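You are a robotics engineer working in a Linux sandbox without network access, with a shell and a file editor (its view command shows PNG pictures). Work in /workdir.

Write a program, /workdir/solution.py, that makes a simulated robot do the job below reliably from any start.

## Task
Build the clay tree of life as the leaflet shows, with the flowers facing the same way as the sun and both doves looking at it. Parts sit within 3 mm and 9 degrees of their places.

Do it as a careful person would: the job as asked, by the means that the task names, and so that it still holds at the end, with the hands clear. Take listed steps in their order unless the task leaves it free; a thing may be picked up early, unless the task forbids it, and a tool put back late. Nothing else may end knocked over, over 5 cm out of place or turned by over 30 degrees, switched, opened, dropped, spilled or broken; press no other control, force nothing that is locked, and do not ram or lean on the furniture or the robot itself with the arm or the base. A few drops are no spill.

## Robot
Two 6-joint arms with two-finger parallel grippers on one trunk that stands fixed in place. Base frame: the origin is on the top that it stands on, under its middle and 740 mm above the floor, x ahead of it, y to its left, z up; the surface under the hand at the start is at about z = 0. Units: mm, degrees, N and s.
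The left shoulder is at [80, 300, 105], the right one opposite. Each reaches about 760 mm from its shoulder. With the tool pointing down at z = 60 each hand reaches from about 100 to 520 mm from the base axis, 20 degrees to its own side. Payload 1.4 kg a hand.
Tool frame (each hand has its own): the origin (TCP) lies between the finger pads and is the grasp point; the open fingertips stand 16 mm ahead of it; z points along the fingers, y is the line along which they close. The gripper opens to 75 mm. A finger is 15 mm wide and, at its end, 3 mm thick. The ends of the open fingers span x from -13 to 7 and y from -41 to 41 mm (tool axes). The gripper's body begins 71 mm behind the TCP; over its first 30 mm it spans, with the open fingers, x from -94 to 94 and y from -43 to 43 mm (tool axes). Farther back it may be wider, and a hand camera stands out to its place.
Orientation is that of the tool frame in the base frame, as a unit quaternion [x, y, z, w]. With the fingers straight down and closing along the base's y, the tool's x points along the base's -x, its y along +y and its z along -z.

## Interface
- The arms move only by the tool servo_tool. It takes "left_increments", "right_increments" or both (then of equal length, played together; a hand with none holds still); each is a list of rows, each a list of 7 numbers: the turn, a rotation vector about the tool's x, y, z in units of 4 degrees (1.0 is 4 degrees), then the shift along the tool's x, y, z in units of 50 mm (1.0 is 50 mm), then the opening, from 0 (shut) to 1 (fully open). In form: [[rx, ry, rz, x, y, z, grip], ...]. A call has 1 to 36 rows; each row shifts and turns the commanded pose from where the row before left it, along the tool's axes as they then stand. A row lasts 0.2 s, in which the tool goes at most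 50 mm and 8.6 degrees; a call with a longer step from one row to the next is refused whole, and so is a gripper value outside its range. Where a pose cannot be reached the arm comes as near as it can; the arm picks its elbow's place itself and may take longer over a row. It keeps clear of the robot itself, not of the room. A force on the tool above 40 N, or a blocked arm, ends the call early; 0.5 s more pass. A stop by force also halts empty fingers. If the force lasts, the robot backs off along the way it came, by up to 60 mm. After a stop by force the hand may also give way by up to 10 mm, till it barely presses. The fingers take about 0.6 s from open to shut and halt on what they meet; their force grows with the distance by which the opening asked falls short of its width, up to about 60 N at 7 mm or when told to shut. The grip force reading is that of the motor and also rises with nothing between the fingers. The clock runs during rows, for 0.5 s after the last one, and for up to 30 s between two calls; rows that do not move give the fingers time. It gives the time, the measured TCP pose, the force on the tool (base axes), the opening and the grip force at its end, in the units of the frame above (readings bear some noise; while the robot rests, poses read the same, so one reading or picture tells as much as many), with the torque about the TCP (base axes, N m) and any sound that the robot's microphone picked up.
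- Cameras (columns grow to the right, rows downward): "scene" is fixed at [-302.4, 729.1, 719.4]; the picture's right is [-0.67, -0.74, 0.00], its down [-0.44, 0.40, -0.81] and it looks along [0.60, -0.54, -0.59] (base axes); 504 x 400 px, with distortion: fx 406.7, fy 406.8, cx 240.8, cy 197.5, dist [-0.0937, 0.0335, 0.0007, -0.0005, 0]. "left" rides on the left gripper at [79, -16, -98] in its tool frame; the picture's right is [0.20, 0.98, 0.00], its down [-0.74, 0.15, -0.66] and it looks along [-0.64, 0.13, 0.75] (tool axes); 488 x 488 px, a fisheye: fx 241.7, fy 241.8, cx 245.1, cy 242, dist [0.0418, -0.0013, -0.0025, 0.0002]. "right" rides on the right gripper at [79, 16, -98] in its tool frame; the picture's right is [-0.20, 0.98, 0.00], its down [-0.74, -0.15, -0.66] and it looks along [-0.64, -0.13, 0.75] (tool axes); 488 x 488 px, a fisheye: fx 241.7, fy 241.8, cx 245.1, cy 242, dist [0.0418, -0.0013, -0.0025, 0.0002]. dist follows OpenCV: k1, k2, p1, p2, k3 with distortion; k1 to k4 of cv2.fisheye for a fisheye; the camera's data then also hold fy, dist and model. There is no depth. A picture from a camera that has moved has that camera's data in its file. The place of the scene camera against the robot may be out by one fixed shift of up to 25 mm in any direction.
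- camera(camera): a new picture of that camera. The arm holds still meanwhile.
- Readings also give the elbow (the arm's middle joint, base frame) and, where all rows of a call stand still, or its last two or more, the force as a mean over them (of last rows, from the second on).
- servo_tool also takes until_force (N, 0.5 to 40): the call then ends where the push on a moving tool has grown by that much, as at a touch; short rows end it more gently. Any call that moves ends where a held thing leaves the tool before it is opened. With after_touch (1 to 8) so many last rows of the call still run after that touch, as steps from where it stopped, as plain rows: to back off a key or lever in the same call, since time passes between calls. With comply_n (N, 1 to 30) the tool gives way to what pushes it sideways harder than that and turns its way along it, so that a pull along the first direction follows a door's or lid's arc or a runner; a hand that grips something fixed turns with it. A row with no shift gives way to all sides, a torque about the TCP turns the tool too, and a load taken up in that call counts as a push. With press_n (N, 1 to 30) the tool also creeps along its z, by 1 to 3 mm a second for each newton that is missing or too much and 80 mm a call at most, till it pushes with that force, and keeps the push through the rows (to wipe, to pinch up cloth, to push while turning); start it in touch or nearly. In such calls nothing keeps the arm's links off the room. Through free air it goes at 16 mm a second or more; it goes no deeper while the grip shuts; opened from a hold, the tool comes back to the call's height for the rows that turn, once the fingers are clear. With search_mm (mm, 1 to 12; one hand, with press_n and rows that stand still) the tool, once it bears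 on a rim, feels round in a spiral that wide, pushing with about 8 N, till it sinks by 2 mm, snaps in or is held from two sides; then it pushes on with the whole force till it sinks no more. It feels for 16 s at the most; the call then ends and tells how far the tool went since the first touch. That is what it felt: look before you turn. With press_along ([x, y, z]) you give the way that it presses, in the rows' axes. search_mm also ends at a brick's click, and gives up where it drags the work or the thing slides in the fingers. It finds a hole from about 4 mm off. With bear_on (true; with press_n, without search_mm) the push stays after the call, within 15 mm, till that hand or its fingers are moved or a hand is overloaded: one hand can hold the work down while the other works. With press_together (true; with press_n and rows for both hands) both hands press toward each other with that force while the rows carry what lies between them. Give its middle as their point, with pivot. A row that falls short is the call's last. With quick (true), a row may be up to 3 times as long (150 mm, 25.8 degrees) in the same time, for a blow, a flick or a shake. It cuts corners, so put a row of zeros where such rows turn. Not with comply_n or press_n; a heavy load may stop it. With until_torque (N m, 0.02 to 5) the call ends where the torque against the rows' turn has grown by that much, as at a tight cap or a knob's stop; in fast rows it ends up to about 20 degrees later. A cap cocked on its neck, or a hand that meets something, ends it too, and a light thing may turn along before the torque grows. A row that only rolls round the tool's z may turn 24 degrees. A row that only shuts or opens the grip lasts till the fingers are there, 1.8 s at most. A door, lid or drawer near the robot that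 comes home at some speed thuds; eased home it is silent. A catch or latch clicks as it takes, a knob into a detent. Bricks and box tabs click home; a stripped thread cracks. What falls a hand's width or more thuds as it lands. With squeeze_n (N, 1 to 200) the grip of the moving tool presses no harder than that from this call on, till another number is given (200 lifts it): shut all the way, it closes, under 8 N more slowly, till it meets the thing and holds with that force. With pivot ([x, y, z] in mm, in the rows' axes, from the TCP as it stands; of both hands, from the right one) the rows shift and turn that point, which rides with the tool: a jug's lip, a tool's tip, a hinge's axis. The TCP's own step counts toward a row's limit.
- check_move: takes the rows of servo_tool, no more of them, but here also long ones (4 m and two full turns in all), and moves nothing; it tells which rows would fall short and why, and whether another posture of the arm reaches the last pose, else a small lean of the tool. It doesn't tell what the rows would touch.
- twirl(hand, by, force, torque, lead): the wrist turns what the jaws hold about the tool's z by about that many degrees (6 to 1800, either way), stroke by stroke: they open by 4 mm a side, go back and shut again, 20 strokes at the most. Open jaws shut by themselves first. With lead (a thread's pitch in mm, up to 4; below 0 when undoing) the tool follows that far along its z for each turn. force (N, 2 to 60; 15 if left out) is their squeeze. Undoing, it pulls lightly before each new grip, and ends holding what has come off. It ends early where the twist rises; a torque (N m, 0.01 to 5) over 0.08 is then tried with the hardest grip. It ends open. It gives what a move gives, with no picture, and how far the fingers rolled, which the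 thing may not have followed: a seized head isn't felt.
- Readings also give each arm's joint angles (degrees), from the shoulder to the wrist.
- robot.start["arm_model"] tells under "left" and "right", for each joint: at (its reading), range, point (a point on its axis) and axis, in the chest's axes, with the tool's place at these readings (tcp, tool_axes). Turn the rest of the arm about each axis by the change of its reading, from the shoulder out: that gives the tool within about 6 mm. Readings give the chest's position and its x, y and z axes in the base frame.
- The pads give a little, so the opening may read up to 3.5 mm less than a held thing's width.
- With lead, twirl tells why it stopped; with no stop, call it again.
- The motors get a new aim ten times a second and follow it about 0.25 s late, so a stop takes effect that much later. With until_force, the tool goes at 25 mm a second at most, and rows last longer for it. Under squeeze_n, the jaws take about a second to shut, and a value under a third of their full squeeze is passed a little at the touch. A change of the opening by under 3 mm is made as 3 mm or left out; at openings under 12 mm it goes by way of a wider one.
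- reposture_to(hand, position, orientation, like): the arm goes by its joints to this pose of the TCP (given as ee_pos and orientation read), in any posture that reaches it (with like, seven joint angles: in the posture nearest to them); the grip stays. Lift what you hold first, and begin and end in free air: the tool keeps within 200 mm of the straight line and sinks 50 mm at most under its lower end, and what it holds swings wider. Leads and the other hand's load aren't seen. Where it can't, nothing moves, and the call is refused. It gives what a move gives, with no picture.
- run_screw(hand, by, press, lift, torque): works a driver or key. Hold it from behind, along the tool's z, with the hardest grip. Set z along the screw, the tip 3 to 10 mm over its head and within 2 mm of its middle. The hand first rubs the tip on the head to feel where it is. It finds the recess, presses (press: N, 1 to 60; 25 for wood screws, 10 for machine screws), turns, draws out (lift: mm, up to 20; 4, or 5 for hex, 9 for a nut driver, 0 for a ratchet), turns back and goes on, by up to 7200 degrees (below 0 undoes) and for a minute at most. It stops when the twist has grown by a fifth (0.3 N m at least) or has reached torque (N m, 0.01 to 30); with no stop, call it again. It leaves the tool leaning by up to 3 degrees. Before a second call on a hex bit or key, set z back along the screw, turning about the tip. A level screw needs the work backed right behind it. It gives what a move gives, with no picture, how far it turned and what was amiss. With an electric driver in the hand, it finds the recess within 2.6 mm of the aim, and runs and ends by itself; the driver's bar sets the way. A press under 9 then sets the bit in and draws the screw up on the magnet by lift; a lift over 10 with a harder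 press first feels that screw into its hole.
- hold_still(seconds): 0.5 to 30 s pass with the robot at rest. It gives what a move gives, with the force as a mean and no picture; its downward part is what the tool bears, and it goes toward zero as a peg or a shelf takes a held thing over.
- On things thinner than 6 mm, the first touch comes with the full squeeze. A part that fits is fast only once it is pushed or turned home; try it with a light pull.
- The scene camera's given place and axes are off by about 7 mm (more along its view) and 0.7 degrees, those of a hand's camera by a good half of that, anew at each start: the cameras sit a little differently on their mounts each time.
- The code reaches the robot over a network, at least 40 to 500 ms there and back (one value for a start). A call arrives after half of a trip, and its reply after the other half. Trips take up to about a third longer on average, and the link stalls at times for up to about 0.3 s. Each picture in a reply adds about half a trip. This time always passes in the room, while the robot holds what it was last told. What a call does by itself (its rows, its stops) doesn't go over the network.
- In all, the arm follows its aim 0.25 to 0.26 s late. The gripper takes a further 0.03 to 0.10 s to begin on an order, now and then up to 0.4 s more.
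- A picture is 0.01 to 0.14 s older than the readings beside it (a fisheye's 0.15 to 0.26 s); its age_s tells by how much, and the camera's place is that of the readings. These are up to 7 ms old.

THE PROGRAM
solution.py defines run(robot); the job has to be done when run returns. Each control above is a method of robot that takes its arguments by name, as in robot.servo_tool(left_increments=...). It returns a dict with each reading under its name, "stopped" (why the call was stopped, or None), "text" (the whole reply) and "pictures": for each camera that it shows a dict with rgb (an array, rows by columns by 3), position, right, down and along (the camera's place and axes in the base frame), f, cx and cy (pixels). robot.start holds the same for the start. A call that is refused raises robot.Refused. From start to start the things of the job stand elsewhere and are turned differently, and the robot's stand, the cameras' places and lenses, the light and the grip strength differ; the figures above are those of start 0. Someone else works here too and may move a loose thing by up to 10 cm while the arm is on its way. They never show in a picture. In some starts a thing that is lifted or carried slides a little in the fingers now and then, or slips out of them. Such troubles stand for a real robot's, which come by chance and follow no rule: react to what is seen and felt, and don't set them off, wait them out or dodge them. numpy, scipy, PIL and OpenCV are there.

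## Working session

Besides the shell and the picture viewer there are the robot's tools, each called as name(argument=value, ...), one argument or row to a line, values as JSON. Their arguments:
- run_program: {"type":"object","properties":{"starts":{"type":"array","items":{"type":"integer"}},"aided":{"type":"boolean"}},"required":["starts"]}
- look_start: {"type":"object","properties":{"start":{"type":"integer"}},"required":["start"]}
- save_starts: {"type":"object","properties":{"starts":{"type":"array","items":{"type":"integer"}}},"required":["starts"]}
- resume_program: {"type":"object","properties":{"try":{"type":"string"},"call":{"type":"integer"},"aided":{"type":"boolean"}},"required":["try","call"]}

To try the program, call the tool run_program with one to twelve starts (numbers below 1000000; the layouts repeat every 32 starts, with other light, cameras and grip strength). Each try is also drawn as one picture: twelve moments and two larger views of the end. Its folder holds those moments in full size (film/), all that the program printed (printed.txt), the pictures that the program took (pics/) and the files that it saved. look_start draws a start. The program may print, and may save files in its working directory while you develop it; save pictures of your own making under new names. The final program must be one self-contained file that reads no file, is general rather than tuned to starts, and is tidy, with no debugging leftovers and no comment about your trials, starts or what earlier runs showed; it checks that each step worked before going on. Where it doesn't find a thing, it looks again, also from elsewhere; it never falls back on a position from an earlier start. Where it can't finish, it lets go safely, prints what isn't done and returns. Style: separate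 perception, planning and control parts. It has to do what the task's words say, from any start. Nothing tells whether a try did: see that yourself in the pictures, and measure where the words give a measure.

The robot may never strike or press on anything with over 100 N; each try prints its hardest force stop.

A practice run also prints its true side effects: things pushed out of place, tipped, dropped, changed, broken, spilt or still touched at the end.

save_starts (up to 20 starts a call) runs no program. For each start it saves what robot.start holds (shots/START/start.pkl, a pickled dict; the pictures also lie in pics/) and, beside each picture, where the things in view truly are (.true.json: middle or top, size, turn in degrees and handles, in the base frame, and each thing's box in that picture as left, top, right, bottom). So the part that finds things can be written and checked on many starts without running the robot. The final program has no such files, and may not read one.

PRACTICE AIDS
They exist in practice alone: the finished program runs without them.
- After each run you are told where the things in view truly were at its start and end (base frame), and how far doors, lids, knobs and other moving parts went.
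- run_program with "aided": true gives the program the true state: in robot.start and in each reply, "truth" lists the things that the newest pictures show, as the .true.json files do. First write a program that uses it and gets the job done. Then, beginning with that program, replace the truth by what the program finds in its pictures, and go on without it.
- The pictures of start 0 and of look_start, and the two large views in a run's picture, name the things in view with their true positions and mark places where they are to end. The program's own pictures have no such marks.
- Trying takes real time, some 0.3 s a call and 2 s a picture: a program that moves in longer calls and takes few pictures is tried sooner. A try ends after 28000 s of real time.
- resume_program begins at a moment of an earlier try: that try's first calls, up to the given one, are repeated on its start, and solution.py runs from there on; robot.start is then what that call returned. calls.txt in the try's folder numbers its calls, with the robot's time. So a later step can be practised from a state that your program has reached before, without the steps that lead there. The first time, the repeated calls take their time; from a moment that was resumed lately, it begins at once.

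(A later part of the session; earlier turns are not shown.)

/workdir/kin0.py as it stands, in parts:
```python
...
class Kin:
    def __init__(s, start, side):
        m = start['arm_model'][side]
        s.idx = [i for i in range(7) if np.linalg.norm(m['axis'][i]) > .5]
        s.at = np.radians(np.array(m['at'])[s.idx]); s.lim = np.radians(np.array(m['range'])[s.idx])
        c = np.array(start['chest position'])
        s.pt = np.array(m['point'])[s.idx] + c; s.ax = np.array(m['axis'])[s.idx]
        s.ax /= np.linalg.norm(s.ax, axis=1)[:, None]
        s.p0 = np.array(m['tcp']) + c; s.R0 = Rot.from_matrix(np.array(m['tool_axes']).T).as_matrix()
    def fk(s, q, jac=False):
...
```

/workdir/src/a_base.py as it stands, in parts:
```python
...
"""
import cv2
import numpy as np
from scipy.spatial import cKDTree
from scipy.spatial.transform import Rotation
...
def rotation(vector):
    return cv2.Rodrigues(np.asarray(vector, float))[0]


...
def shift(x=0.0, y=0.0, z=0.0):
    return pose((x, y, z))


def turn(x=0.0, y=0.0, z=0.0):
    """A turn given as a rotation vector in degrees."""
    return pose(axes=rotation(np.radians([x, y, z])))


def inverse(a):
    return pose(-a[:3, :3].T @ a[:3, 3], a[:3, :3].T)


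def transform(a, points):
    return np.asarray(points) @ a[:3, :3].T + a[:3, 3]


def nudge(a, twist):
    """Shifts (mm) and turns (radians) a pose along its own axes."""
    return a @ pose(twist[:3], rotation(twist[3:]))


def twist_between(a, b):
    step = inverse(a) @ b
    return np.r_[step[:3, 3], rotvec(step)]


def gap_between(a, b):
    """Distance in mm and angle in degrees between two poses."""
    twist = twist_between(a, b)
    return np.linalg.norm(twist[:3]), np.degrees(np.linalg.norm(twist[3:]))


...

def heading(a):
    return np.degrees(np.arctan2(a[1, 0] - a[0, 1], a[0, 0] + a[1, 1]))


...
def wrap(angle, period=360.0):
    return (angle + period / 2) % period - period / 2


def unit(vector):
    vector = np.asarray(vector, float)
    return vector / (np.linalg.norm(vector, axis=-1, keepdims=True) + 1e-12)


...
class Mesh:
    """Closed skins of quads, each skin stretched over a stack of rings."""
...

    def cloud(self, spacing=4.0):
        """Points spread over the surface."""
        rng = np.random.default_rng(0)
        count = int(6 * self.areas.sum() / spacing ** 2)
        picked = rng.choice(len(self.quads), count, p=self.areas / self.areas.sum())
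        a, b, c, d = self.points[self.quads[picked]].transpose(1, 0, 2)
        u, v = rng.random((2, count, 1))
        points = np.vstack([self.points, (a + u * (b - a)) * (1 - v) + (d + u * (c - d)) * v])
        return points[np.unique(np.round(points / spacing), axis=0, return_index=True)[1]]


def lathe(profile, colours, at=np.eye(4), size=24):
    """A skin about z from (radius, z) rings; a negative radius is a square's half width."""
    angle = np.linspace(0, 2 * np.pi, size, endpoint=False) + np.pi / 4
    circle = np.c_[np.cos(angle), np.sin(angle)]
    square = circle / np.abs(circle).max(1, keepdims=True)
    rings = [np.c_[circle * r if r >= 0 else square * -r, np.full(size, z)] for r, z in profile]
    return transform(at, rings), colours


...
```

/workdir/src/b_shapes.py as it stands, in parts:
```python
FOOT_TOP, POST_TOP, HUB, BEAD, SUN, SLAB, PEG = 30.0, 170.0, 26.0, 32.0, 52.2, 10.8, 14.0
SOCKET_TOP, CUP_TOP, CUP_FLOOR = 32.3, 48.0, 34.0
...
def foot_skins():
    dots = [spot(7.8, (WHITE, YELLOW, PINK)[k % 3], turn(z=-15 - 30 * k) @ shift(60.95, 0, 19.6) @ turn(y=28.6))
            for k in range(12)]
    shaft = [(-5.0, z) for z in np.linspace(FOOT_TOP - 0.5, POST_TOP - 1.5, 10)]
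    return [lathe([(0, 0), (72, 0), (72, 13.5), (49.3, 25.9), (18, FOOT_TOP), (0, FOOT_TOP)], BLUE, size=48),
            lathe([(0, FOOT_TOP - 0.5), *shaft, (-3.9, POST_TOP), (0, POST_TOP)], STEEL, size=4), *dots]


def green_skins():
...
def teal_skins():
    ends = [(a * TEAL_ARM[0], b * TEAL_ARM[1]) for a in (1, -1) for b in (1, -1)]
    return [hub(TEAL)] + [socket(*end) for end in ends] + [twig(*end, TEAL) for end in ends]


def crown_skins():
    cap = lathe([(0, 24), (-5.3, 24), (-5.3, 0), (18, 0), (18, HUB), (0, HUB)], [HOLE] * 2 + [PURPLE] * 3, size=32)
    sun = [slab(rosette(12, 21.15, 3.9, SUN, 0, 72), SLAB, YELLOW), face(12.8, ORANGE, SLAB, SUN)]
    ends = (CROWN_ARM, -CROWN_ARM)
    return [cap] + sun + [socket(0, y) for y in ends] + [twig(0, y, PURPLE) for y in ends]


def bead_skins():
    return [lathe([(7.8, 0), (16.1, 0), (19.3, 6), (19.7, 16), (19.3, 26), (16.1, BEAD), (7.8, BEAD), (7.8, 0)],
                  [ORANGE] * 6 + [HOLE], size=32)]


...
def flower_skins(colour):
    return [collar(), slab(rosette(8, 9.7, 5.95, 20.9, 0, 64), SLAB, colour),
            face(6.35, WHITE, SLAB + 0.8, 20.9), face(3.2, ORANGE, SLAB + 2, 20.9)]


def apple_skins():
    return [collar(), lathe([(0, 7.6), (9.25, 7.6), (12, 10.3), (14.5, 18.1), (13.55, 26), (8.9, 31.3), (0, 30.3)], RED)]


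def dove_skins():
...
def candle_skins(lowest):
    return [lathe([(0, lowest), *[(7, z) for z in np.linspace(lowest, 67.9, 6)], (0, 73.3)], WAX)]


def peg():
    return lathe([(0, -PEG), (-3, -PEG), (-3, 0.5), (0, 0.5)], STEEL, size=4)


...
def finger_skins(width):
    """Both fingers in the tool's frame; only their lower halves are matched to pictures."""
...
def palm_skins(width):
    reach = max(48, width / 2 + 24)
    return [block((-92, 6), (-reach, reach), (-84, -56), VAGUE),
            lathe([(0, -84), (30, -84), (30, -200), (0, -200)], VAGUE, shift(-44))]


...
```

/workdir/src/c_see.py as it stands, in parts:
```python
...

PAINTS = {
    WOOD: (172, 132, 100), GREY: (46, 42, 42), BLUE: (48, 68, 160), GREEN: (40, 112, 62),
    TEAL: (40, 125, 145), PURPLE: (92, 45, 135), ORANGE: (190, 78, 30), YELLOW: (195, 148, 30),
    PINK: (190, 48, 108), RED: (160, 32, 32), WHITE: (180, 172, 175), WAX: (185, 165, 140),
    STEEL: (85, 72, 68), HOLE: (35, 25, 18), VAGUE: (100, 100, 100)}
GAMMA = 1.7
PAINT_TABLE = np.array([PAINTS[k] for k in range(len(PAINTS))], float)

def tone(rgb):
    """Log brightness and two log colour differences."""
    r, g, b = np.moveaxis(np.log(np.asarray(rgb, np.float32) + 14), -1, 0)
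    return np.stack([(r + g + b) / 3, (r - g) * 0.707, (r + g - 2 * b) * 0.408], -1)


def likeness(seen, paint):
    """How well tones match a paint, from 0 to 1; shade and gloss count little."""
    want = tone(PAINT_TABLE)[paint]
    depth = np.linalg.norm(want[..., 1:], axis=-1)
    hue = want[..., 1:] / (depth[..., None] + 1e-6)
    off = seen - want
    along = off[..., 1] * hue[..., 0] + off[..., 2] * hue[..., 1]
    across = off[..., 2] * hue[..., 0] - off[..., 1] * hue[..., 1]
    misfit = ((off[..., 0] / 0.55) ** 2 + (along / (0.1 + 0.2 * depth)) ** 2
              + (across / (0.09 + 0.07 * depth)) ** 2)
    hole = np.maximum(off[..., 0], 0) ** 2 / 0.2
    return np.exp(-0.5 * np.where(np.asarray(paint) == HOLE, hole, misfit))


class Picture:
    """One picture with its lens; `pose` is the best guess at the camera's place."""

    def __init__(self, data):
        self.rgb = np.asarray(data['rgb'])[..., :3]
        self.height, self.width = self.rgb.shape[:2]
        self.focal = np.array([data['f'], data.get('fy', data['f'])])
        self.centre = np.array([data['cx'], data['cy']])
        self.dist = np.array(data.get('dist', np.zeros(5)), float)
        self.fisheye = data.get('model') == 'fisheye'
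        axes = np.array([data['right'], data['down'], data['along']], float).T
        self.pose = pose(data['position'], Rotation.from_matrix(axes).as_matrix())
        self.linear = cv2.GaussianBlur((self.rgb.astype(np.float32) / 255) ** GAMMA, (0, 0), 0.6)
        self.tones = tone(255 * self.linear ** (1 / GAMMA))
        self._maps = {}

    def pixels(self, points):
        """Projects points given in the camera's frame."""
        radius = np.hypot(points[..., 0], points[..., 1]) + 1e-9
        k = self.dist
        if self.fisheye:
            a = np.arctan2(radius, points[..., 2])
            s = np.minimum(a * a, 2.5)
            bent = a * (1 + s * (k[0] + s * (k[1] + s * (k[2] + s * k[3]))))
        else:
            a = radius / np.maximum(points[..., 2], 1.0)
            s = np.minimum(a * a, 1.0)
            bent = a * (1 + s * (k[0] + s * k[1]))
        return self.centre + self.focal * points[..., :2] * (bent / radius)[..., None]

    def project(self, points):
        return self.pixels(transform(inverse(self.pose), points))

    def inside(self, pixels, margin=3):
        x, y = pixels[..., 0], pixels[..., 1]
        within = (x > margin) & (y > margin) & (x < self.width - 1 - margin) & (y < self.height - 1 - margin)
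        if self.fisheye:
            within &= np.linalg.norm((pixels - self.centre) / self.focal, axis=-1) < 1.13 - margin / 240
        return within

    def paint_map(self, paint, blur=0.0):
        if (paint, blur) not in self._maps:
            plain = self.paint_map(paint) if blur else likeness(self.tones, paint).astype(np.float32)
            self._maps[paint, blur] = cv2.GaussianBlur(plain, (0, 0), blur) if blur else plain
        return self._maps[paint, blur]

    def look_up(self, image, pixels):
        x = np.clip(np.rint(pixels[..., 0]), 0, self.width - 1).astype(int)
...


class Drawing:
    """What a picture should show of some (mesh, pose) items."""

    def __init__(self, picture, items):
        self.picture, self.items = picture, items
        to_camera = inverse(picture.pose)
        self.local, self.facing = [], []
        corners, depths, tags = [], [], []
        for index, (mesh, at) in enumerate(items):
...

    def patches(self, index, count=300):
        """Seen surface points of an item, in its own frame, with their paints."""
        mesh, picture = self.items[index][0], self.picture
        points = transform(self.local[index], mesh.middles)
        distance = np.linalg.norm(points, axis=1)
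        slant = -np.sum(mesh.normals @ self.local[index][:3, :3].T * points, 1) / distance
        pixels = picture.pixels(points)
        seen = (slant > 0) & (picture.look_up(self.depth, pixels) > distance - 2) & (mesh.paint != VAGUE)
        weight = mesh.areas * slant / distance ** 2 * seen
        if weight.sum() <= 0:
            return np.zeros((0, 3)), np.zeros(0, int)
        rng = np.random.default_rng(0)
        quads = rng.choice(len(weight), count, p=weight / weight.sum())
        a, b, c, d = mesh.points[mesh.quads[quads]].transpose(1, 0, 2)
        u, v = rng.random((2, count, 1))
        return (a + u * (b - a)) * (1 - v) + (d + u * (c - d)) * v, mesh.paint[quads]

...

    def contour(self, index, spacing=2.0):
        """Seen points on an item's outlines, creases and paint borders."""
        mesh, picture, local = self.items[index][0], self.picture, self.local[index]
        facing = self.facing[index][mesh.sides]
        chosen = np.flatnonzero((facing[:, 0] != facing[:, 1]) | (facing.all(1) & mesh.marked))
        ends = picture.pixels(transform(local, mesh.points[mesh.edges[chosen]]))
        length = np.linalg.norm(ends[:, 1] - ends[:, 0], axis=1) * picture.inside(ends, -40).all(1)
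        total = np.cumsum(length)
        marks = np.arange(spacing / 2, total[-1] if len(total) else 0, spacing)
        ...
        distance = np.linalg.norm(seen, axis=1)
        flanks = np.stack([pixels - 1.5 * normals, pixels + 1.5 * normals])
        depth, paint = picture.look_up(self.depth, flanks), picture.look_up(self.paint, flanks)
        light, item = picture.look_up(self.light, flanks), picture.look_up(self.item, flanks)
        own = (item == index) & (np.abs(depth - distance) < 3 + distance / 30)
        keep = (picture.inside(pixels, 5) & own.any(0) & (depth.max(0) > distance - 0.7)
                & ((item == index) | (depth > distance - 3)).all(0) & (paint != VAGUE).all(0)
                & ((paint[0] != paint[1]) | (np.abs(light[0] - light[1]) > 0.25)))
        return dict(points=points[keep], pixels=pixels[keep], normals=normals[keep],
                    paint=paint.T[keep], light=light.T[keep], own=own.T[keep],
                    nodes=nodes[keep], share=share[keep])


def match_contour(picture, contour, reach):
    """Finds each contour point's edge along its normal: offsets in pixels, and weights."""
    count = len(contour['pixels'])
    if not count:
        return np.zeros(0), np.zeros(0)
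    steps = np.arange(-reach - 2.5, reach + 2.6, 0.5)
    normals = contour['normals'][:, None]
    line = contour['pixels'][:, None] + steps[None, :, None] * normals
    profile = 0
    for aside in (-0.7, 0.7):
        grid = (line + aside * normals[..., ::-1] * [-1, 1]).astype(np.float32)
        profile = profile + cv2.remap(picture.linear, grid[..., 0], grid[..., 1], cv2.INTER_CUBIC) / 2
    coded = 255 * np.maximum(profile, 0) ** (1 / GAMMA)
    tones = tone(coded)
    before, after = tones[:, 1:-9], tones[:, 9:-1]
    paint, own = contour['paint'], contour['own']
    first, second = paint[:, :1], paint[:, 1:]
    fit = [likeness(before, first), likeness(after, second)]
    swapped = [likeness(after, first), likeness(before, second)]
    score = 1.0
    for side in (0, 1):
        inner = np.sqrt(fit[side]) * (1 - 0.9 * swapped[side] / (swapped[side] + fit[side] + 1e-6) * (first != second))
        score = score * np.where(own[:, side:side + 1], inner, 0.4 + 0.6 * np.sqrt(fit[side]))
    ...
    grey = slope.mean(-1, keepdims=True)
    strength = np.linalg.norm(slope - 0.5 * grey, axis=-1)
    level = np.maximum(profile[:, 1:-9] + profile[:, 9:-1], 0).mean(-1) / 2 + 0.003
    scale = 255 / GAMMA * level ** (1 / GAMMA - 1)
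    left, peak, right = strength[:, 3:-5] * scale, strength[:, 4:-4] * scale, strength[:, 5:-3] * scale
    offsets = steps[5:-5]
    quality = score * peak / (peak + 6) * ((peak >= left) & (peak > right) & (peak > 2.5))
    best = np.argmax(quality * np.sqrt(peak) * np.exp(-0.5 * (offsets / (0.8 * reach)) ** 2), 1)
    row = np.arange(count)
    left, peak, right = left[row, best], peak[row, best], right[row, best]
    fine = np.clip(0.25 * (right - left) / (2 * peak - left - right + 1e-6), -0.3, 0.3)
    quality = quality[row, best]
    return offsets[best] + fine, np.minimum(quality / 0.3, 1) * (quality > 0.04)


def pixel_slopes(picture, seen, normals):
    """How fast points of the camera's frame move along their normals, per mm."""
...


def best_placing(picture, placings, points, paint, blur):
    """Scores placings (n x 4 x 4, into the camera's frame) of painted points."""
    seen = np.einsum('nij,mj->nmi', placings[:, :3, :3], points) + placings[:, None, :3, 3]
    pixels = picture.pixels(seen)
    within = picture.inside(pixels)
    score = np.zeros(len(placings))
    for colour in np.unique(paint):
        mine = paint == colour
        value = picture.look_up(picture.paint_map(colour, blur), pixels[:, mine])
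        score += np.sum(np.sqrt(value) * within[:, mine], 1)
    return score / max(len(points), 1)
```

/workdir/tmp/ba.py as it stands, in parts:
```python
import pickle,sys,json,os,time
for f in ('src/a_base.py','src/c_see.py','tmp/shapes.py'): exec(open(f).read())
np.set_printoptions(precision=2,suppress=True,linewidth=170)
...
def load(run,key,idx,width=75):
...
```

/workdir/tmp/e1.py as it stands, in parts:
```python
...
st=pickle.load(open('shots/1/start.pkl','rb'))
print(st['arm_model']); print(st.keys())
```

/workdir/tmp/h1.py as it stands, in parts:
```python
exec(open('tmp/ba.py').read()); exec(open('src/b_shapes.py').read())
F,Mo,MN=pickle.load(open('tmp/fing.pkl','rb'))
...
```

```bash
cd /workdir && cp src/a_base.py tmp/old_a_base.py && cp src/c_see.py tmp/old_c_see.py && sed -i "s#'src/a_base.py','src/c_see.py'#'tmp/old_a_base.py','tmp/old_c_see.py'#" tmp/ba.py && python - <<'EOF'
s=open('src/a_base.py').read()
s=s.replace('''import cv2
import numpy as np
''','''import copy
from collections import namedtuple
from functools import lru_cache
from itertools import product

import cv2
import numpy as np
''')
s=s.replace('''def heading(a):''','''def adjoint(a):
    """Carries a twist from a frame to the one in which that frame's pose is given."""
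    out = np.kron(np.eye(2), a[:3, :3])
    out[:3, 3:] = np.cross(a[:3, 3], a[:3, :3].T).T
    return out


def spread(mm, degrees):
    """The covariance of a twist, from its deviations along and about the axes."""
    return np.diag(np.r_[np.broadcast_to(mm, 3), np.radians(np.broadcast_to(degrees, 3))] ** 2)


def heading(a):''')
i=s.index('    def cloud(self'); j=s.index('def lathe')
s=s[:i]+'''    def sample(self, count, weights):
        """Random surface points and the quads that they lie on."""
        rng = np.random.default_rng(0)
        quads = rng.choice(len(self.quads), count, p=weights / weights.sum())
        a, b, c, d = self.points[self.quads[quads]].transpose(1, 0, 2)
        u, v = rng.random((2, count, 1))
        return (a + u * (b - a)) * (1 - v) + (d + u * (c - d)) * v, quads

    def cloud(self, spacing):
        """Points spread evenly over the surface."""
        points = np.vstack([self.points, self.sample(int(6 * self.areas.sum() / spacing ** 2), self.areas)[0]])
        return points[np.unique(np.round(points / spacing), axis=0, return_index=True)[1]]


'''+s[j:]
open('src/a_base.py','w').write(s)

s=open('src/b_shapes.py').read()
s+='''

Grip = namedtuple('Grip', 'point width contact yaws pitches reach')
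Key = namedtuple('Key', 'paint height radius')


class Kind:
    """A kind of part.

    key       the patch of paint by which it is spotted
    rest      the height of its origin where it is laid out
    period    the turn about z that leaves it as it was; 0 if it is round
    stem      how far its peg or end sinks into its place
    face      the height of a face that only its front has
    """

    def __init__(self, name, skins, key, rest, period, grips, stem=0.0, face=None, loose=None):
        self.name, self.key, self.rest, self.period = name, key, rest, period
        self.grips, self.stem, self.face = grips, stem, face
        self.standing, self.loose = Mesh(skins), Mesh(loose or skins)
        self.tip = self.loose.points[:, 2].min()
        self.cloud, self.sparse = self.loose.cloud(3.0), self.loose.cloud(7.0)
        self.middle = (self.standing.points.min(0) + self.standing.points.max(0)) / 2
        self.radius = np.linalg.norm(self.standing.points - self.middle, axis=1).max()


def figure(name, skins, key, period, grip, face=None):
    return Kind(name, skins, key, 22.0, period, [grip], PEG, face, skins + [peg()])


def all_kinds():
    around, across = range(-180, 180, 15), (90, -90)
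    steep, slanted = range(-25, 30, 5), range(0, 55, 5)
    hub_grip = Grip((0, 0, 20), 35.6, 'line', around, steep, 9)
    flowers = [figure(name + ' flower', flower_skins(paint), Key(paint, 24, 9), 360,
                      Grip((0, 0, 23), SLAB, 'flat', across, slanted, 5), 20.9)
               for name, paint in (('pink', PINK), ('yellow', YELLOW), ('blue', BLUE))]
    kinds = flowers + [
        figure('apple', apple_skins(), Key(RED, 20, 12), 90, Grip((0, 0, 19), 29, 'point', around, slanted, 6)),
        figure('dove', dove_skins(), Key(WHITE, 20, 8), 360, Grip((0, -1, 19), SLAB, 'flat', across, slanted, 7)),
        Kind('candle', candle_skins(17), Key(WAX, 62, 6), 5.0, 0, [Grip((0, 0, 56), 14, 'line', around, slanted, 5)],
             CUP_TOP - CUP_FLOOR, loose=candle_skins(0)),
        Kind('foot', foot_skins(), Key(BLUE, 26, 45), 0.0, 90, []),
        Kind('green bough', green_skins(), Key(GREEN, 18, 16), 9.0, 180, [hub_grip]),
        Kind('teal bough', teal_skins(), Key(TEAL, 18, 16), 9.0, 180, [hub_grip]),
        Kind('bead', bead_skins(), Key(ORANGE, 20, 17), 9.0, 0, [Grip((0, 0, 17), 39.4, 'point', around, steep, 8)]),
        Kind('crown', crown_skins(), Key(PURPLE, 16, 14), 9.0, 360,
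             [Grip((0, 0, SUN + 4), SLAB, 'flat', across, slanted, 4),
              Grip((0, 0, SUN), 50, 'line', (0, 180), slanted, 4)], face=SUN)]
    return {kind.name: kind for kind in kinds}


KINDS = all_kinds()
SUPPLY = {'foot': 1, 'green bough': 1, 'teal bough': 1, 'crown': 1, 'bead': 2, 'pink flower': 2, 'yellow flower': 2,
          'blue flower': 2, 'apple': 2, 'dove': 2, 'candle': 2}


@lru_cache(None)
def hand_mesh(width):
    return Mesh(finger_skins(width) + palm_skins(width))
'''
open('src/b_shapes.py','w').write(s)

s=open('src/c_see.py').read()
i=s.index('PAINTS = {'); j=s.index('PAINT_TABLE')
s=s[:i]+'''PAINTS = {
    WOOD: (170, 135, 105), GREY: (55, 52, 54), BLUE: (48, 72, 148), GREEN: (42, 88, 54),
    TEAL: (38, 98, 112), PURPLE: (66, 43, 96), ORANGE: (150, 78, 42), YELLOW: (165, 132, 42),
    PINK: (148, 49, 86), RED: (137, 40, 41), WHITE: (160, 154, 156), WAX: (148, 130, 107),
    STEEL: (80, 70, 68), HOLE: (40, 30, 18), VAGUE: (100, 100, 100)}
GAMMA = 2.2
'''+s[s.index('\n',j)+1:]
s=s.replace('''def likeness(seen, paint):''','''TONES = tone([PAINTS[k] for k in range(len(PAINTS))])


def likeness(seen, paint):''').replace("tone(PAINT_TABLE)[paint]","TONES[paint]")
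s=s.replace('''    """One picture with its lens; `pose` is the best guess at the camera's place."""

    def __init__(self, data):
''','''    """One fisheye picture; `pose` is the best guess at the camera's place."""

    def __init__(self, data, cast):
        self.cast = cast
''')
s=s.replace('''        self.dist = np.array(data.get('dist', np.zeros(5)), float)
        self.fisheye = data.get('model') == 'fisheye'
        axes = np.array([data['right'], data['down'], data['along']], float).T
        self.pose = pose(data['position'], Rotation.from_matrix(axes).as_matrix())
''','''        self.dist = np.array(data['dist'], float)
        self.pose = camera_pose(data)
''').replace("self.tones = tone(255 * self.linear ** (1 / GAMMA))","self.tones = tone(255 * self.linear ** (1 / GAMMA)) - cast").replace("data.get('fy', data['f'])","data['fy']")
s=s.replace('class Picture:','''def camera_pose(data):
    axes = np.array([data['right'], data['down'], data['along']], float).T
    return pose(data['position'], Rotation.from_matrix(axes).as_matrix())


class Picture:''')
i=s.index('        k = self.dist'); j=s.index('        return self.centre + self.focal')
s=s[:i]+'''        angle, k = np.arctan2(radius, points[..., 2]), self.dist
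        s = np.minimum(angle * angle, 2.5)
        bent = angle * (1 + s * (k[0] + s * (k[1] + s * (k[2] + s * k[3]))))
'''+s[j:]
s=s.replace('''        if self.fisheye:
            within &= np.linalg.norm((pixels - self.centre) / self.focal, axis=-1) < 1.13 - margin / 240
        return within
''','''        return within & (np.linalg.norm((pixels - self.centre) / self.focal, axis=-1) < 1.13 - margin / 240)
''')
s=s.replace('''    def paint_map(self, paint, blur=0.0):
        if (paint, blur) not in self._maps:
            plain = self.paint_map(paint) if blur else likeness(self.tones, paint).astype(np.float32)
''','''    def paint_map(self, paint, blur=0.0):
        if (paint, blur) not in self._maps:
            plain = self.paint_map(paint) if blur else np.sqrt(likeness(self.tones, paint), dtype=np.float32)
''')
i=s.index('    def patches(self'); j=s.index('    def contour(self')
s=s[:i]+'''    def area(self, index):
        rows, columns = np.nonzero((self.item == index) & (self.paint != VAGUE))
        return int(self.picture.inside(np.c_[columns, rows]).sum())

    def patches(self, index, count=240):
        """Seen surface points of an item, in its own frame, with their paints."""
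        mesh, picture, local = self.items[index][0], self.picture, self.local[index]
        sight = inverse(local)[:3, 3] - mesh.middles
        slant = np.maximum(np.sum(mesh.normals * unit(sight), 1), 0)
        points, quads = mesh.sample(4 * count, mesh.areas * slant * (mesh.paint != VAGUE) + 1e-9)
        seen = transform(local, points)
        pixels = picture.pixels(seen)
        keep = (picture.inside(pixels) & (picture.look_up(self.item, pixels) == index)
                & (picture.look_up(self.paint, pixels) == mesh.paint[quads])
                & (picture.look_up(self.depth, pixels) > np.linalg.norm(seen, axis=1) - 3))
        return points[keep][:count], mesh.paint[quads[keep]][:count]

'''+s[j:]
s=s.replace('''        return dict(points=points[keep], pixels=pixels[keep], normals=normals[keep],
                    paint=paint.T[keep], light=light.T[keep], own=own.T[keep],
                    nodes=nodes[keep], share=share[keep])
''','''        return Contour(points[keep], normals[keep], paint.T[keep], light.T[keep], own.T[keep])
''').replace('class Drawing:','''Contour = namedtuple('Contour', 'points normals paint light own')


class Drawing:''')
s=s.replace('''def match_contour(picture, contour, reach):''','''def match_contour(picture, contour, pixels, reach):''').replace('''    count = len(contour['pixels'])
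    if not count:
        return np.zeros(0), np.zeros(0)
''','').replace("contour['pixels']","pixels").replace("np.arange(count)\n    left","np.arange(len(pixels))\n    left")
for k in ('normals','paint','own','light'): s=s.replace("contour['%s']"%k,'contour.'+k)
s=s.replace('''    coded = 255 * np.maximum(profile, 0) ** (1 / GAMMA)
    tones = tone(coded)
''','''    tones = tone(255 * np.maximum(profile, 0) ** (1 / GAMMA)) - picture.cast
''')
i=s.index('def best_placing')
s=s[:i]+'''def paint_scores(picture, placings, points, paint, blur):
    """How well each point's paint shows under each placing (n x 4 x 4, into the camera's frame)."""
    pixels = picture.pixels(points @ placings[:, :3, :3].transpose(0, 2, 1) + placings[:, None, :3, 3])
    scores = np.zeros(pixels.shape[:2])
    for colour in np.unique(paint):
        mine = paint == colour
        scores[:, mine] = picture.look_up(picture.paint_map(colour, blur), pixels[:, mine])
    return np.where(picture.inside(pixels), scores, 0.3)


Fit = namedtuple('Fit', 'local information pull edges paint')


class Sighting:
    """One item of a drawing, to be laid over its likeness in the picture."""

    def __init__(self, drawing, index):
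        self.picture, self.drawn = drawing.picture, drawing.local[index]
        self.contour = drawing.contour(index)
        self.points, self.paint = drawing.patches(index)
        self.usable = len(self.contour.points) >= 16 and len(self.points) >= 20

    def slopes(self, local):
        """The contour's pixels, and how they move along their normals with a twist of the item."""
        seen = transform(local, self.contour.points)
        slopes = pixel_slopes(self.picture, seen, self.contour.normals) @ local[:3, :3]
        return self.picture.pixels(seen), np.c_[slopes, np.cross(self.contour.points, slopes)]

    def doubt(self, local, cov):
        """The deviation of the contour in pixels."""
        slopes = self.slopes(local)[1]
        return np.sqrt(np.mean(np.sum(slopes @ cov * slopes, 1)))

    def search(self, local, cov):
        """Lines the paints up, by drawing twists from a narrowing distribution."""
        rng, root = np.random.default_rng(0), np.linalg.cholesky(cov + 1e-12 * np.eye(6))
        mean, scatter = np.zeros(6), 1.5 * np.eye(6)
        for blur in (4.0, 4.0, 2.0, 2.0, 1.0):
            draws = mean + rng.normal(size=(300, 6)) @ scatter.T
            twists = draws @ root.T
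            steps = np.tile(np.eye(4), (len(draws), 1, 1))
            steps[:, :3, 3], steps[:, :3, :3] = twists[:, :3], Rotation.from_rotvec(twists[:, 3:]).as_matrix()
            score = paint_scores(self.picture, local @ steps, self.points[:120], self.paint[:120], blur).mean(1)
            best = draws[np.argsort(0.004 * np.sum(draws ** 2, 1) - score)[:24]]
            mean, scatter = best.mean(0), np.linalg.cholesky(1.3 * np.cov(best.T) + 1e-6 * np.eye(6))
        return nudge(local, root @ mean)

    def refine(self, expected, cov, start, reaches):
        """Lines the edges up. An even swelling of the outline, as blur gives it, is left out of the result."""
        local, own = start, self.contour.own.astype(float)
        for reach in reaches:
            pixels, slopes = self.slopes(local)
            offsets, sure = match_contour(self.picture, self.contour, pixels, reach)
            rows, step = np.c_[slopes, own[:, 0] - own[:, 1]], np.zeros(7)
            back = twist_between(local, expected)
            for width in (0.5 * reach, 0.25 * reach):
                weights = sure / (1 + ((offsets - rows @ step) / width) ** 2) / 0.6 ** 2
                full, pull = rows.T @ (rows * weights[:, None]), rows.T @ (weights * offsets)
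                full[6, 6] += 1 / 0.25 ** 2
                information = full[:6, :6] - np.outer(full[6, :6], full[6, :6]) / full[6, 6]
                swell, pull = pull[6], pull[:6] - full[6, :6] * pull[6] / full[6, 6]
                step[:6] = np.linalg.solve(np.eye(6) + cov @ information, cov @ pull + back)
                step[6] = (swell - full[6, :6] @ step[:6]) / full[6, 6]
            local, pull = nudge(local, step[:6]), pull - information @ step[:6]
        edges = np.mean((np.abs(offsets - rows @ step) < 0.9) * np.minimum(2 * sure, 1))
        paint = np.mean(paint_scores(self.picture, local[None], self.points, self.paint, 0.0) > 0.29)
        return Fit(local, information, pull, edges, paint)

    def fit(self, expected, cov):
        doubt = self.doubt(expected, cov)
        if doubt > 2:
            return self.refine(expected, cov, self.search(expected, cov), (5, 4, 3, 2))
        return self.refine(expected, cov, expected, (5, 3, 2) if doubt > 0.8 else (3, 2))

    def tints(self, local):
        """How far the picture's tones lie from those of the paints."""
        seen = self.picture.look_up(self.picture.tones, self.picture.pixels(transform(local, self.points)))
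        keep = (likeness(seen, self.paint) > 0.02) & ~np.isin(self.paint, (HOLE, GREY, STEEL))
        return (seen - TONES[self.paint])[keep]


def merit(fit):
    return fit.edges + fit.paint


def convincing(fit):
    return fit.edges > 0.35 and fit.paint > 0.55
'''
open('src/c_see.py','w').write(s)
EOF
cat > src/d_belief.py <<'EOF'


class Kinematics:
    """One arm's joints; angles in radians."""

    def __init__(self, start, side):
        model, chest = start['arm_model'][side], np.array(start['chest position'])
        self.used = np.flatnonzero(np.linalg.norm(model['axis'], axis=1) > 0.5)
        self.at, self.limits = np.radians(model['at'])[self.used], np.radians(model['range'])[self.used]
        self.points, self.axes = np.array(model['point'])[self.used] + chest, unit(np.array(model['axis'])[self.used])
        self.tool = pose(model['tcp'] + chest, Rotation.from_matrix(np.array(model['tool_axes']).T).as_matrix())
        wrist = self.points[5] + self.axes[5] * ((self.points[4] - self.points[5]) @ self.axes[5])
        self.wrist = transform(inverse(self.tool), wrist)
        self.home = self._angles(self.tool)
        corners = [self._in_plane(p - self.points[0], self.home[0]) for p in (*self.points[1:4], wrist)]
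        self.shoulder, self.links = corners[0], np.diff(corners)
        self.senses = np.sign([self.axes[0, 2], np.cross(self.axes[4], self.tool[:3, 2]) @ self.axes[1],
                               -self.axes[5] @ self.tool[:3, 2]])

    @staticmethod
    def _in_plane(vector, bearing):
        return complex(vector[0] * np.cos(bearing) + vector[1] * np.sin(bearing), vector[2])

    def _angles(self, tool):
        """The arm's bearing, and the tool's dip in the arm's plane, its swing out of it and its roll."""
        x, y, _ = transform(tool, self.wrist) - self.points[0]
        bearing = np.arctan2(y, x)
        side = np.array([-np.sin(bearing), np.cos(bearing), 0]) @ tool[:3, :3]
        return np.array([bearing, np.angle(self._in_plane(tool[:3, 2], bearing)),
                         np.arcsin(np.clip(side[2], -1, 1)), np.arctan2(side[1], side[0])])

    def solve(self, tool):
        """Joint angles for a pose, and their least distance to a limit in degrees (below 0: out of reach)."""
        angles = self._angles(tool)
        bearing, dip, swing, roll = wrap(angles - self.home, 2 * np.pi)
        span = (self._in_plane(transform(tool, self.wrist) - self.points[0], angles[0])
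                - self.links[2] * np.exp(1j * dip) - self.shoulder)
        upper, lower = np.abs(self.links[:2])
        cosine = (abs(span) ** 2 + upper ** 2 - lower ** 2) / (2 * upper * abs(span))
        elbow = upper * np.exp(1j * (np.angle(span) + np.arccos(np.clip(cosine, -1, 1))))
        first, second = -np.angle(elbow / self.links[0]), -np.angle((span - elbow) / self.links[1])
        joints = self.at + [self.senses[0] * bearing, first, second - first, -dip - second,
                            self.senses[1] * swing, self.senses[2] * roll]
        margin = np.degrees(np.minimum(joints - self.limits[:, 0], self.limits[:, 1] - joints)).min()
        return joints, min(margin, (upper + lower - abs(span) - 10) / 3)

    def place(self, joints):
        """The tool's pose, and a point on each joint's axis with that axis."""
        moved, points, axes = np.eye(4), [], []
        for point, axis, angle in zip(self.points, self.axes, joints - self.at):
            points.append(transform(moved, point))
            axes.append(moved[:3, :3] @ axis)
            about = rotation(axis * angle)
            moved = moved @ pose(point - about @ point, about)
        return moved @ self.tool, np.array(points), np.array(axes)


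class ArmError:
    """Where a tool truly is, given its reading.

    The unknowns are the joints' zeros (6), their sag per N m (6), the arm's
    footing (6), and what is left over in the present posture (6).
    """
    LEFT_OVER = spread(0.5, 0.15)
    PRIOR = np.r_[np.radians([2.0] * 6 + [0.6] * 6) ** 2, np.diag(spread((6, 4, 3), 0.4)), np.diag(LEFT_OVER)]

    @staticmethod
    def correct(arm, reading, values):
        """The true pose, and the twists in the base frame that the unknowns give it."""
        joints = arm.solve(reading)[0]
        plain, points, axes = arm.place(joints)
        weights = [(12, 1, points[1:3].mean(0)), (10, 2, points[2:4].mean(0)), (5, 3, points[4]),
                   (7, 5, transform(plain, (-44, 0, -110)))]
        torques = sum(np.sum(np.cross(at - points, (0, 0, -newtons / 1000)) * axes, 1) * (np.arange(6) <= last)
                      for newtons, last, at in weights)
        bent, points, axes = arm.place(joints + values[:6] + values[6:12] * torques)
        footing = pose(arm.points[0])
        true = nudge(nudge(footing, values[12:18]) @ inverse(footing) @ bent @ inverse(plain) @ reading, values[18:])
        turns = np.c_[np.cross(points, axes), axes].T
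        return true, np.c_[turns, turns * torques, adjoint(footing), adjoint(true)]


class Belief:
    """A Kalman filter over the arms' errors, the cameras' mounts and the parts' poses.

    Every frame but the hands' hangs on a parent: a hand, another part, or the table (None).
    """

    def __init__(self, arms, mounts):
        self.arms, self.cov, self.slots = arms, np.zeros((0, 0)), {}
        self.errors, self.readings, self.local, self.parent, self.kind = {}, {}, {}, {}, {}
        self._frames = {}
        for side in arms:
            self.errors[side] = np.zeros(len(ArmError.PRIOR))
            self._restart(side, np.diag(ArmError.PRIOR))
            self.put(side + ' camera', None, side, mounts[side], spread((3, 3, 4), 0.4))

    def copy(self):
        twin = copy.copy(self)
        twin.__dict__.update({name: value.copy() for name, value in vars(self).items()})
        return twin

    def _restart(self, name, cov):
        if name not in self.slots:
            self.slots[name] = slice(len(self.cov), len(self.cov) + len(cov))
            self.cov = np.pad(self.cov, (0, len(cov)))
        slot = self.slots[name]
        self.cov[slot], self.cov[:, slot] = 0, 0
        self.cov[slot, slot] = cov
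        self._frames = {}

    def put(self, name, kind, parent, local, cov):
        """Adds a frame or hangs it up anew."""
        self.parent[name], self.local[name] = parent, local
        if kind:
            self.kind[name] = kind
        self._restart(name, cov)

    def loosen(self, name, cov):
        slot = self.slots[name]
        slot = slice(slot.stop - 6, slot.stop)
        self.cov[slot, slot] += cov

    def read(self, side, reading):
        """Takes a new reading; what was left over in the old posture fades with the way gone."""
        if side in self.readings:
            mm, degrees = gap_between(self.readings[side], reading)
            kept = np.exp(-mm / 60 - degrees / 20 - 0.1 * (mm > 0.4))
            slot = slice(self.slots[side].stop - 6, self.slots[side].stop)
            self.cov[slot] *= kept
            self.cov[:, slot] *= kept
            self.cov[slot, slot] += (1 - kept ** 2) * ArmError.LEFT_OVER
            self.errors[side] = self.errors[side] * np.r_[np.ones(18), np.full(6, kept)]
        self.readings[side] = reading
        self._frames = {}

    def reading_for(self, side, tool):
        """The reading at which the tool truly has this pose."""
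        reading = tool
        for _ in range(3):
            reading = reading @ inverse(ArmError.correct(self.arms[side], reading, self.errors[side])[0]) @ tool
        return reading

    def _frame(self, name):
        if name not in self._frames:
            at, slopes = np.eye(4), np.zeros((6, len(self.cov)))
            if name in self.arms:
                at, slopes[:, self.slots[name]] = ArmError.correct(self.arms[name], self.readings[name],
                                                                   self.errors[name])
            elif name is not None:
                above, inherited = self._frame(self.parent[name])
                at, slopes = above @ self.local[name], inherited.copy()
                slopes[:, self.slots[name]] = adjoint(at)
            self._frames[name] = at, slopes
        return self._frames[name]

    def pose(self, name):
        return self._frame(name)[0]

    def relative(self, name, base):
        """A frame's pose in another, that pose's covariance, and its slopes to the unknowns."""
        (at, slopes), (base_at, base_slopes) = self._frame(name), self._frame(base)
        slopes = adjoint(inverse(at)) @ (slopes - base_slopes)
        return inverse(base_at) @ at, slopes @ self.cov @ slopes.T, slopes

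    def _weigh(self, name, base, fit):
        expected, cov, slopes = self.relative(name, base)
        size = self.kind[name].radius if name in self.kind else 40
        flaws = spread(0.12, np.degrees(0.2 / size))
        inverted = np.linalg.inv(np.eye(6) + fit.information @ (cov + flaws))
        drive = inverted @ (fit.information @ twist_between(expected, fit.local) + fit.pull)
        return slopes, drive, inverted @ fit.information, drive @ (cov + flaws) @ drive

    def surprise(self, name, base, fit):
        return self._weigh(name, base, fit)[3]

    def fuse(self, name, base, fit):
        slopes, drive, gain, _ = self._weigh(name, base, fit)
        lever = self.cov @ slopes.T
        step = lever @ drive
        self.cov = self.cov - lever @ gain @ lever.T
        self.cov = (self.cov + self.cov.T) / 2
        for other, slot in self.slots.items():
            if other in self.arms:
                self.errors[other] = self.errors[other] + step[slot]
            else:
                self.local[other] = nudge(self.local[other], step[slot])
        self._frames = {}

    def held_by(self, side):
        return next((name for name in self.kind if self.parent[name] == side), None)

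    def laid_out(self, kind=None):
        """The parts that still stand by themselves."""
        return [name for name, own in self.kind.items() if self.parent[name] is None and kind in (None, own)]

    def mesh(self, name):
        return self.kind[name].standing if self.parent[name] is None else self.kind[name].loose

    def jolt(self, name):
        """The covariance of a small sudden move of a part."""
        parent = self.parent[name]
        if parent is None:
            return spread((4, 4, 0.3), (0.3, 0.3, 4))
        if parent not in self.arms:
            return spread((0.5, 0.5, 4), 3)
        from_pads = adjoint(inverse(self.local[name]) @ shift(z=6))
        return from_pads @ spread((3, 0.5, 3), (2, 6, 2)) @ from_pads.T


class Eyes:
    """Brings the belief into line with pictures."""

    def __init__(self, belief):
        self.belief = belief
        self.cast = {side: np.zeros(3) for side in belief.arms}
        self.faces, self.fits = {}, {}
        self.picture = self.side = self.width = None

    def draw(self, belief, extra=None):
        """Draws the hand, the parts in view and maybe one more item, which comes last."""
        self.picture.pose = belief.pose(self.side + ' camera')
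        names, items = [self.side], [(hand_mesh(round(self.width * 2) / 2), belief.pose(self.side))]
        for name, kind in belief.kind.items():
            middle = transform(inverse(self.picture.pose) @ belief.pose(name), kind.middle)
            distance = np.linalg.norm(middle)
            off_axis = np.arccos(middle[2] / distance) - np.arcsin(min(kind.radius / distance, 1))
            if off_axis < 1.1 and distance < 330 + 2 * kind.radius:
                names.append(name)
                items.append((belief.mesh(name), belief.pose(name)))
        return names, Drawing(self.picture, items + ([extra] if extra else []))

    def absorb(self, side, data, width, focus=()):
        """Fits all parts in view. Returns those that should show but don't."""
        self.picture, self.side, self.width = Picture(data, self.cast[side]), side, width
        camera, trial = side + ' camera', self.belief.copy()
        names, drawing = self.draw(trial)
        areas = {name: drawing.area(index) for index, name in enumerate(names)}
        order = sorted(names, key=lambda name: (name != side, trial.parent.get(name) != side, -areas[name]))
        seen, jolted, absent = [], [], []
        for name in order:
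            sighting = Sighting(drawing, names.index(name))
            if not sighting.usable or areas[name] < 80 or (name == side and not 20 < width):
                continue
            expected, cov, _ = trial.relative(name, camera)
            fit = sighting.fit(expected, cov)
            odd = trial.surprise(name, camera, fit) > 25
            if name != side and (odd or fit.edges < (0.8 if name in focus else 0.45)):
                other = sighting.fit(expected, cov + trial.jolt(name))
                if convincing(other) and other.edges > 0.5 and merit(other) > merit(fit) + (-0.03 if odd else 0.12):
                    trial.loosen(name, trial.jolt(name))
                    jolted.append(name)
                    fit, odd = other, False
            if convincing(fit) and not odd:
                trial.fuse(name, camera, fit)
                seen.append(name)
            elif name != side and fit.paint < 0.55 and areas[name] > 150:
                absent.append(name)
        self._commit(trial, seen, jolted)
        return absent

    def _commit(self, trial, seen, jolted):
        """Draws the parts where the first round found them, and fuses the finer fits."""
        belief, camera = self.belief, self.side + ' camera'
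        for name in belief.kind:
            belief.loosen(name, belief.jolt(name) * (1 if name in jolted else 1e-4))
        names, drawing = self.draw(trial)
        self.fits, tints = {}, [np.zeros((30, 3))]
        for name in (name for name in seen if name in names):
            sighting = Sighting(drawing, names.index(name))
            if sighting.usable:
                fit = self.fits[name] = sighting.refine(*belief.relative(name, camera)[:2], sighting.drawn, (2, 2))
                belief.fuse(name, camera, fit)
                tints.append(sighting.tints(fit.local))
                self._note_face(name, fit.local)
        self.cast[self.side] = self.cast[self.side] + 0.5 * np.median(np.vstack(tints), 0)

    def _note_face(self, name, local):
        """Counts how often a flower's or the sun's face shows on its front rather than on its back."""
        belief, kind = self.belief, self.belief.kind.get(name)
        if kind is None or kind.face is None or belief.parent[name] is not None:
            return
        facing = -unit(inverse(local)[:3, 3] - (0, 0, kind.face))[0]
        if abs(facing) < 0.45:
            return
        plain, marks, radius = (YELLOW, [ORANGE], 9) if kind.name == 'crown' else (kind.key.paint, [WHITE, ORANGE], 4)
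        angle = np.linspace(0, 2 * np.pi, 16, endpoint=False)
        ring = np.c_[np.full(16, -np.sign(facing) * SLAB / 2), radius * np.cos(angle), kind.face + radius * np.sin(angle)]
        tones = self.picture.look_up(self.picture.tones, self.picture.pixels(transform(local, ring)))
        unmarked, marked = likeness(tones, plain), np.max([likeness(tones, paint) for paint in marks], 0)
        marked_share = np.mean(unmarked < 0.1) if marked.max() > 0.1 else 0
        self.faces[name] = self.faces.get(name, 0) + facing * (marked_share - np.mean(unmarked > 0.3))
        if self.faces[name] < 0:
            self.faces[name] *= -1
            belief.put(name, kind, None, belief.local[name] @ turn(z=180), spread((2, 2, 0.3), (0.3, 0.3, 3)))

    def _spots(self, kind, taken, middle, reach):
        """Places on the table where a kind's paint stands out."""
        steps = np.arange(-reach, reach + 1, 2.0)
        grid = np.stack(np.meshgrid(steps + middle[0], steps + middle[1], [kind.rest + kind.key.height]), -1)[:, :, 0]
        pixels = self.picture.project(grid)
        paint = self.picture.paint_map(kind.key.paint) ** 2 * ~taken
        flat = (self.picture.look_up(paint, pixels) * self.picture.inside(pixels)).astype(np.float32)
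        size = kind.key.radius / 2
        peaks = cv2.GaussianBlur(flat, (0, 0), 0.6 * size) - cv2.GaussianBlur(flat, (0, 0), 2 * size)
        highest = cv2.dilate(peaks, np.ones((int(4 * size) | 1,) * 2))
        rows, columns = np.nonzero((peaks >= highest) & (peaks > 0.07))
        best = np.argsort(-peaks[rows, columns])[:6]
        return grid[rows[best], columns[best], :2]

    def _turns(self, kind, spot):
        """The likeliest poses of a part near a spot, by its paints."""
        mesh = kind.standing
        points, quads = mesh.sample(260, mesh.areas ** 0.8 * (mesh.paint != HOLE) * (mesh.normals[:, 2] > -0.5))
        offsets = kind.key.radius * np.array([-0.5, -0.25, 0, 0.25, 0.5])
        yaws = np.arange(-90, 90 if kind.face or kind.period == 180 else 270, 9) if kind.period > 90 else [0]
        yaws = np.arange(-45, 45, 6) if kind.name == 'foot' else yaws
        poses = np.array([shift(spot[0] + x, spot[1] + y, kind.rest) @ turn(z=yaw)
                          for yaw, x, y in product(yaws, offsets, offsets)])
        placings = inverse(self.picture.pose) @ poses
        eyes = -np.einsum('nij,ni->nj', placings[:, :3, :3], placings[:, :3, 3])
        weights = np.maximum(unit(eyes) @ mesh.normals[quads].T, 0)
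        scores = paint_scores(self.picture, placings, points, mesh.paint[quads], 2.0)
        scores = np.sum((scores - 0.3) * weights, 1) / weights.sum(1).mean()
        by_yaw = scores.reshape(len(yaws), -1)
        first = np.argmax(by_yaw.max(1))
        second = np.argmax(by_yaw.max(1) - 9 * (np.abs(wrap(np.array(yaws) - yaws[first], 180)) < 25))
        return [poses[k * by_yaw.shape[1] + by_yaw[k].argmax()] for k in {first, second} if by_yaw[k].max() > 0.03]

    def find(self, name, kind, middle, reach):
        """Looks for a standing part that the belief doesn't explain yet, and enters it."""
        others, camera = self.belief.copy(), self.side + ' camera'
        others.kind.pop(name, None)
        taken = cv2.dilate((self.draw(others)[1].item >= 0).astype(np.uint8), np.ones((5, 5))) > 0
        best = None
        for spot in self._spots(kind, taken, middle, reach):
            for guess in self._turns(kind, spot):
                fit, trial = self._try_pose(others, name, kind, guess)
                if fit and fit.edges > 0.55 and fit.paint > 0.65 and (not best or merit(fit) > merit(best[0])):
                    best = fit, trial
            if best:
                break
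        if not best:
            return False
        found = best[1].pose(name)
        self.belief.put(name, kind, None, shift(*found[:2, 3], kind.rest) @ turn(z=heading(found)), self.UNPLACED)
        self.belief.fuse(name, camera, best[0])
        self.fits[name] = best[0]
        self.faces.pop(name, None)
        self._note_face(name, best[0].local)
        return True

    UNPLACED = spread((30, 30, 0.4), (0.4, 0.4, 15))

    def _try_pose(self, others, name, kind, guess):
        camera, fit = self.side + ' camera', None
        trial = others.copy()
        trial.put(name, None, None, guess, self.UNPLACED)
        expected, cov, _ = trial.relative(name, camera)
        local = expected
        for stage in range(2):
            drawing = self.draw(others, (kind.standing, others.pose(camera) @ local))[1]
            sighting = Sighting(drawing, len(drawing.items) - 1)
            if not sighting.usable or len(sighting.contour.points) < 30:
                return None, None
            if stage == 0:
                local = sighting.search(local, spread((3, 3, 1), (1, 1, 5)))
            fit = sighting.refine(expected, cov, local, (3, 2, 2) if stage else (5, 4, 3))
            local = fit.local
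            if fit.paint < 0.5:
                return None, None
        if trial.surprise(name, camera, fit) > 20:
            return None, None
        trial.fuse(name, camera, fit)
        return fit, trial

    def discover(self):
        """Enters parts that haven't been seen before."""
        for kind_name, count in SUPPLY.items():
            for name in (f'{kind_name} {k + 1}' for k in range(count)):
                below = self.belief.pose(self.side)[:2, 3]
                if name not in self.belief.kind and not self.find(name, KINDS[kind_name], below, 240):
                    break
EOF
cat > tmp/dev.py <<'EOF'
import sys,pickle,time,json,glob,os
for f in sorted(glob.glob('/workdir/src/*.py')): exec(compile(open(f).read(),f,'exec'))
np.set_printoptions(precision=2,suppress=True,linewidth=170)
def rd(r,s): return pose(r[s+'_ee_pos'],Rotation.from_quat(r[s+'_orientation']).as_matrix())
def overlay(eyes,sc=2,gam=0.8):
    names,d=eyes.draw(eyes.belief); p=eyes.picture
    im=cv2.resize((255*(p.rgb[:,:,::-1]/255)**gam).astype(np.uint8),None,fx=sc,fy=sc,interpolation=cv2.INTER_CUBIC)
    for i,n in enumerate(names):
        c=d.contour(i,1.5 if sc>2 else 2.5)
        for q in p.pixels(transform(d.local[i],c.points)): cv2.circle(im,tuple(np.int32(((q+.5)*sc-.5)*16)),10 if sc<4 else 16,(0,255,0) if n in eyes.fits else (255,0,255),-1,cv2.LINE_AA,4)
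    return im[::-1,::-1]
def grid(ims,c,f='/workdir/tmp/o.png'):
    while len(ims)%c: ims.append(ims[0]*0)
    cv2.imwrite(f,np.vstack([np.hstack(ims[i:i+c]) for i in range(0,len(ims),c)]))
def short(n): return ''.join(w[:2] for w in n.split())
EOF
cat > tmp/t1.py <<'EOF'
exec(open('tmp/dev.py').read())
run,s=sys.argv[1],sys.argv[2]; idx=eval(sys.argv[3])
st=pickle.load(open(f'shots/{s}/start.pkl','rb')); L=pickle.load(open(f'runs/{run}/log.pkl','rb'))
arms={k:Kinematics(st,k) for k in('left','right')}; mounts={k:inverse(rd(st,k))@camera_pose(st['pictures'][k]) for k in arms}
for k in arms:
    q=arms[k].at+np.random.uniform(-.5,.5,6); T=arms[k].place(q)[0]; print(np.degrees(arms[k].solve(T)[0]-q))
B=Belief(arms,mounts); E=Eyes(B)
for k in arms: B.read(k,rd(st,k)); E.absorb(k,st['pictures'][k],75); print({short(n):'%.2f %.2f'%(f.edges,f.paint) for n,f in E.fits.items()})
ims=[]
for i in idx:
    side=L[i][1]; d=L[i][2]['pictures'][side]; w=L[i][3][side+'_grip_width'] if len(L[i])>3 else 75
    B.read(side,camera_pose(d)@inverse(mounts[side])); t=time.time(); ab=E.absorb(side,d,w); t1=time.time(); E.discover()
    print(i,side,'%.1f %.1f'%(t1-t,time.time()-t1),'absent',ab,' '.join(short(n)+':%.0f/%.0f'%(100*f.edges,100*f.paint) for n,f in E.fits.items()),E.cast[side]); ims.append(cv2.resize(overlay(E),(650,650),interpolation=cv2.INTER_AREA))
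for n in B.kind: print(n,B.pose(n)[:3,3],round(heading(B.pose(n))),round(E.faces.get(n,0),1))
grid(ims[:6],3)
EOF
python tmp/t1.py 010_start3 3 "[0,1,2,3,10,11,17,18]"
```

```text
[-0.01  0.   -0.    0.   -0.   -0.01]
[ 0.  0.  0. -0.  0.  0.]
{'le': '0.95 0.97'}
{'ri': '0.75 0.75'}
0 left 0.1 5.2 absent [] le:94/90 fo1:78/87 grbo1:76/93 tebo1:82/92 [0. 0. 0.]
1 right 0.3 5.9 absent [] ri:93/92 fo1:79/87 pifl1:78/77 yefl1:69/95 blfl1:77/95 ap1:100/100 do1:85/90 ca1:59/100 [0.08 0.   0.  ]
2 left 0.3 2.6 absent [] le:94/87 fo1:79/85 grbo1:72/92 tebo1:79/90 [ 0.13  0.   -0.01]
3 right 0.3 3.4 absent [] ri:94/91 fo1:79/88 ap1:100/100 pifl1:73/76 do1:85/90 blfl1:75/96 yefl1:65/95 ca1:48/99 [0.06 0.   0.  ]
10 right 0.4 3.5 absent [] ri:87/88 fo1:90/92 blfl1:67/83 yefl1:65/88 ap1:96/94 pifl1:67/88 do1:84/75 yefl2:70/93 blfl2:74/94 [0.01 0.   0.  ]
11 right 0.6 2.5 absent [] ri:91/86 blfl2:50/95 yefl2:66/92 fo1:87/87 yefl1:42/85 pifl1:56/93 ap1:93/93 blfl1:66/70 ca2:97/100 [-0.09  0.    0.  ]
17 right 0.4 1.8 absent [] ri:96/94 fo1:94/85 blfl2:60/73 blfl1:71/87 do1:90/85 yefl2:61/90 ap1:97/96 pifl1:77/85 ca2:89/100 yefl1:49/88 [-0.03 -0.   -0.01]
18 right 0.4 1.8 absent [] ri:92/86 blfl2:49/64 yefl2:54/92 blfl1:68/90 ap1:96/93 pifl1:66/76 yefl1:54/92 ca2:98/100 do1:76/74 fo1:97/80 [-0.11 -0.   -0.  ]
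foot 1 [218.61  91.25  -0.53] 0 0
green bough 1 [360.1  389.73   9.16] 2 0
teal bough 1 [222.49 314.74   9.04] 2 0
pink flower 1 [ 197.63 -171.6    22.03] -7 0
yellow flower 1 [ 258.94 -178.95   21.98] -7 0.5
blue flower 1 [ 311.93 -257.38   21.91] -7 2.7
apple 1 [ 320.56 -186.34   21.74] 5 0
dove 1 [ 372.85 -264.7    21.84] -7 0
candle 1 [ 525.69 -251.06    4.98] 3 0
yellow flower 2 [ 250.38 -249.98   22.1 ] -6 1.1
blue flower 2 [ 189.66 -242.05   23.01] 173 0.5
candle 2 [ 380.94 -194.23    4.98] -6 0
```

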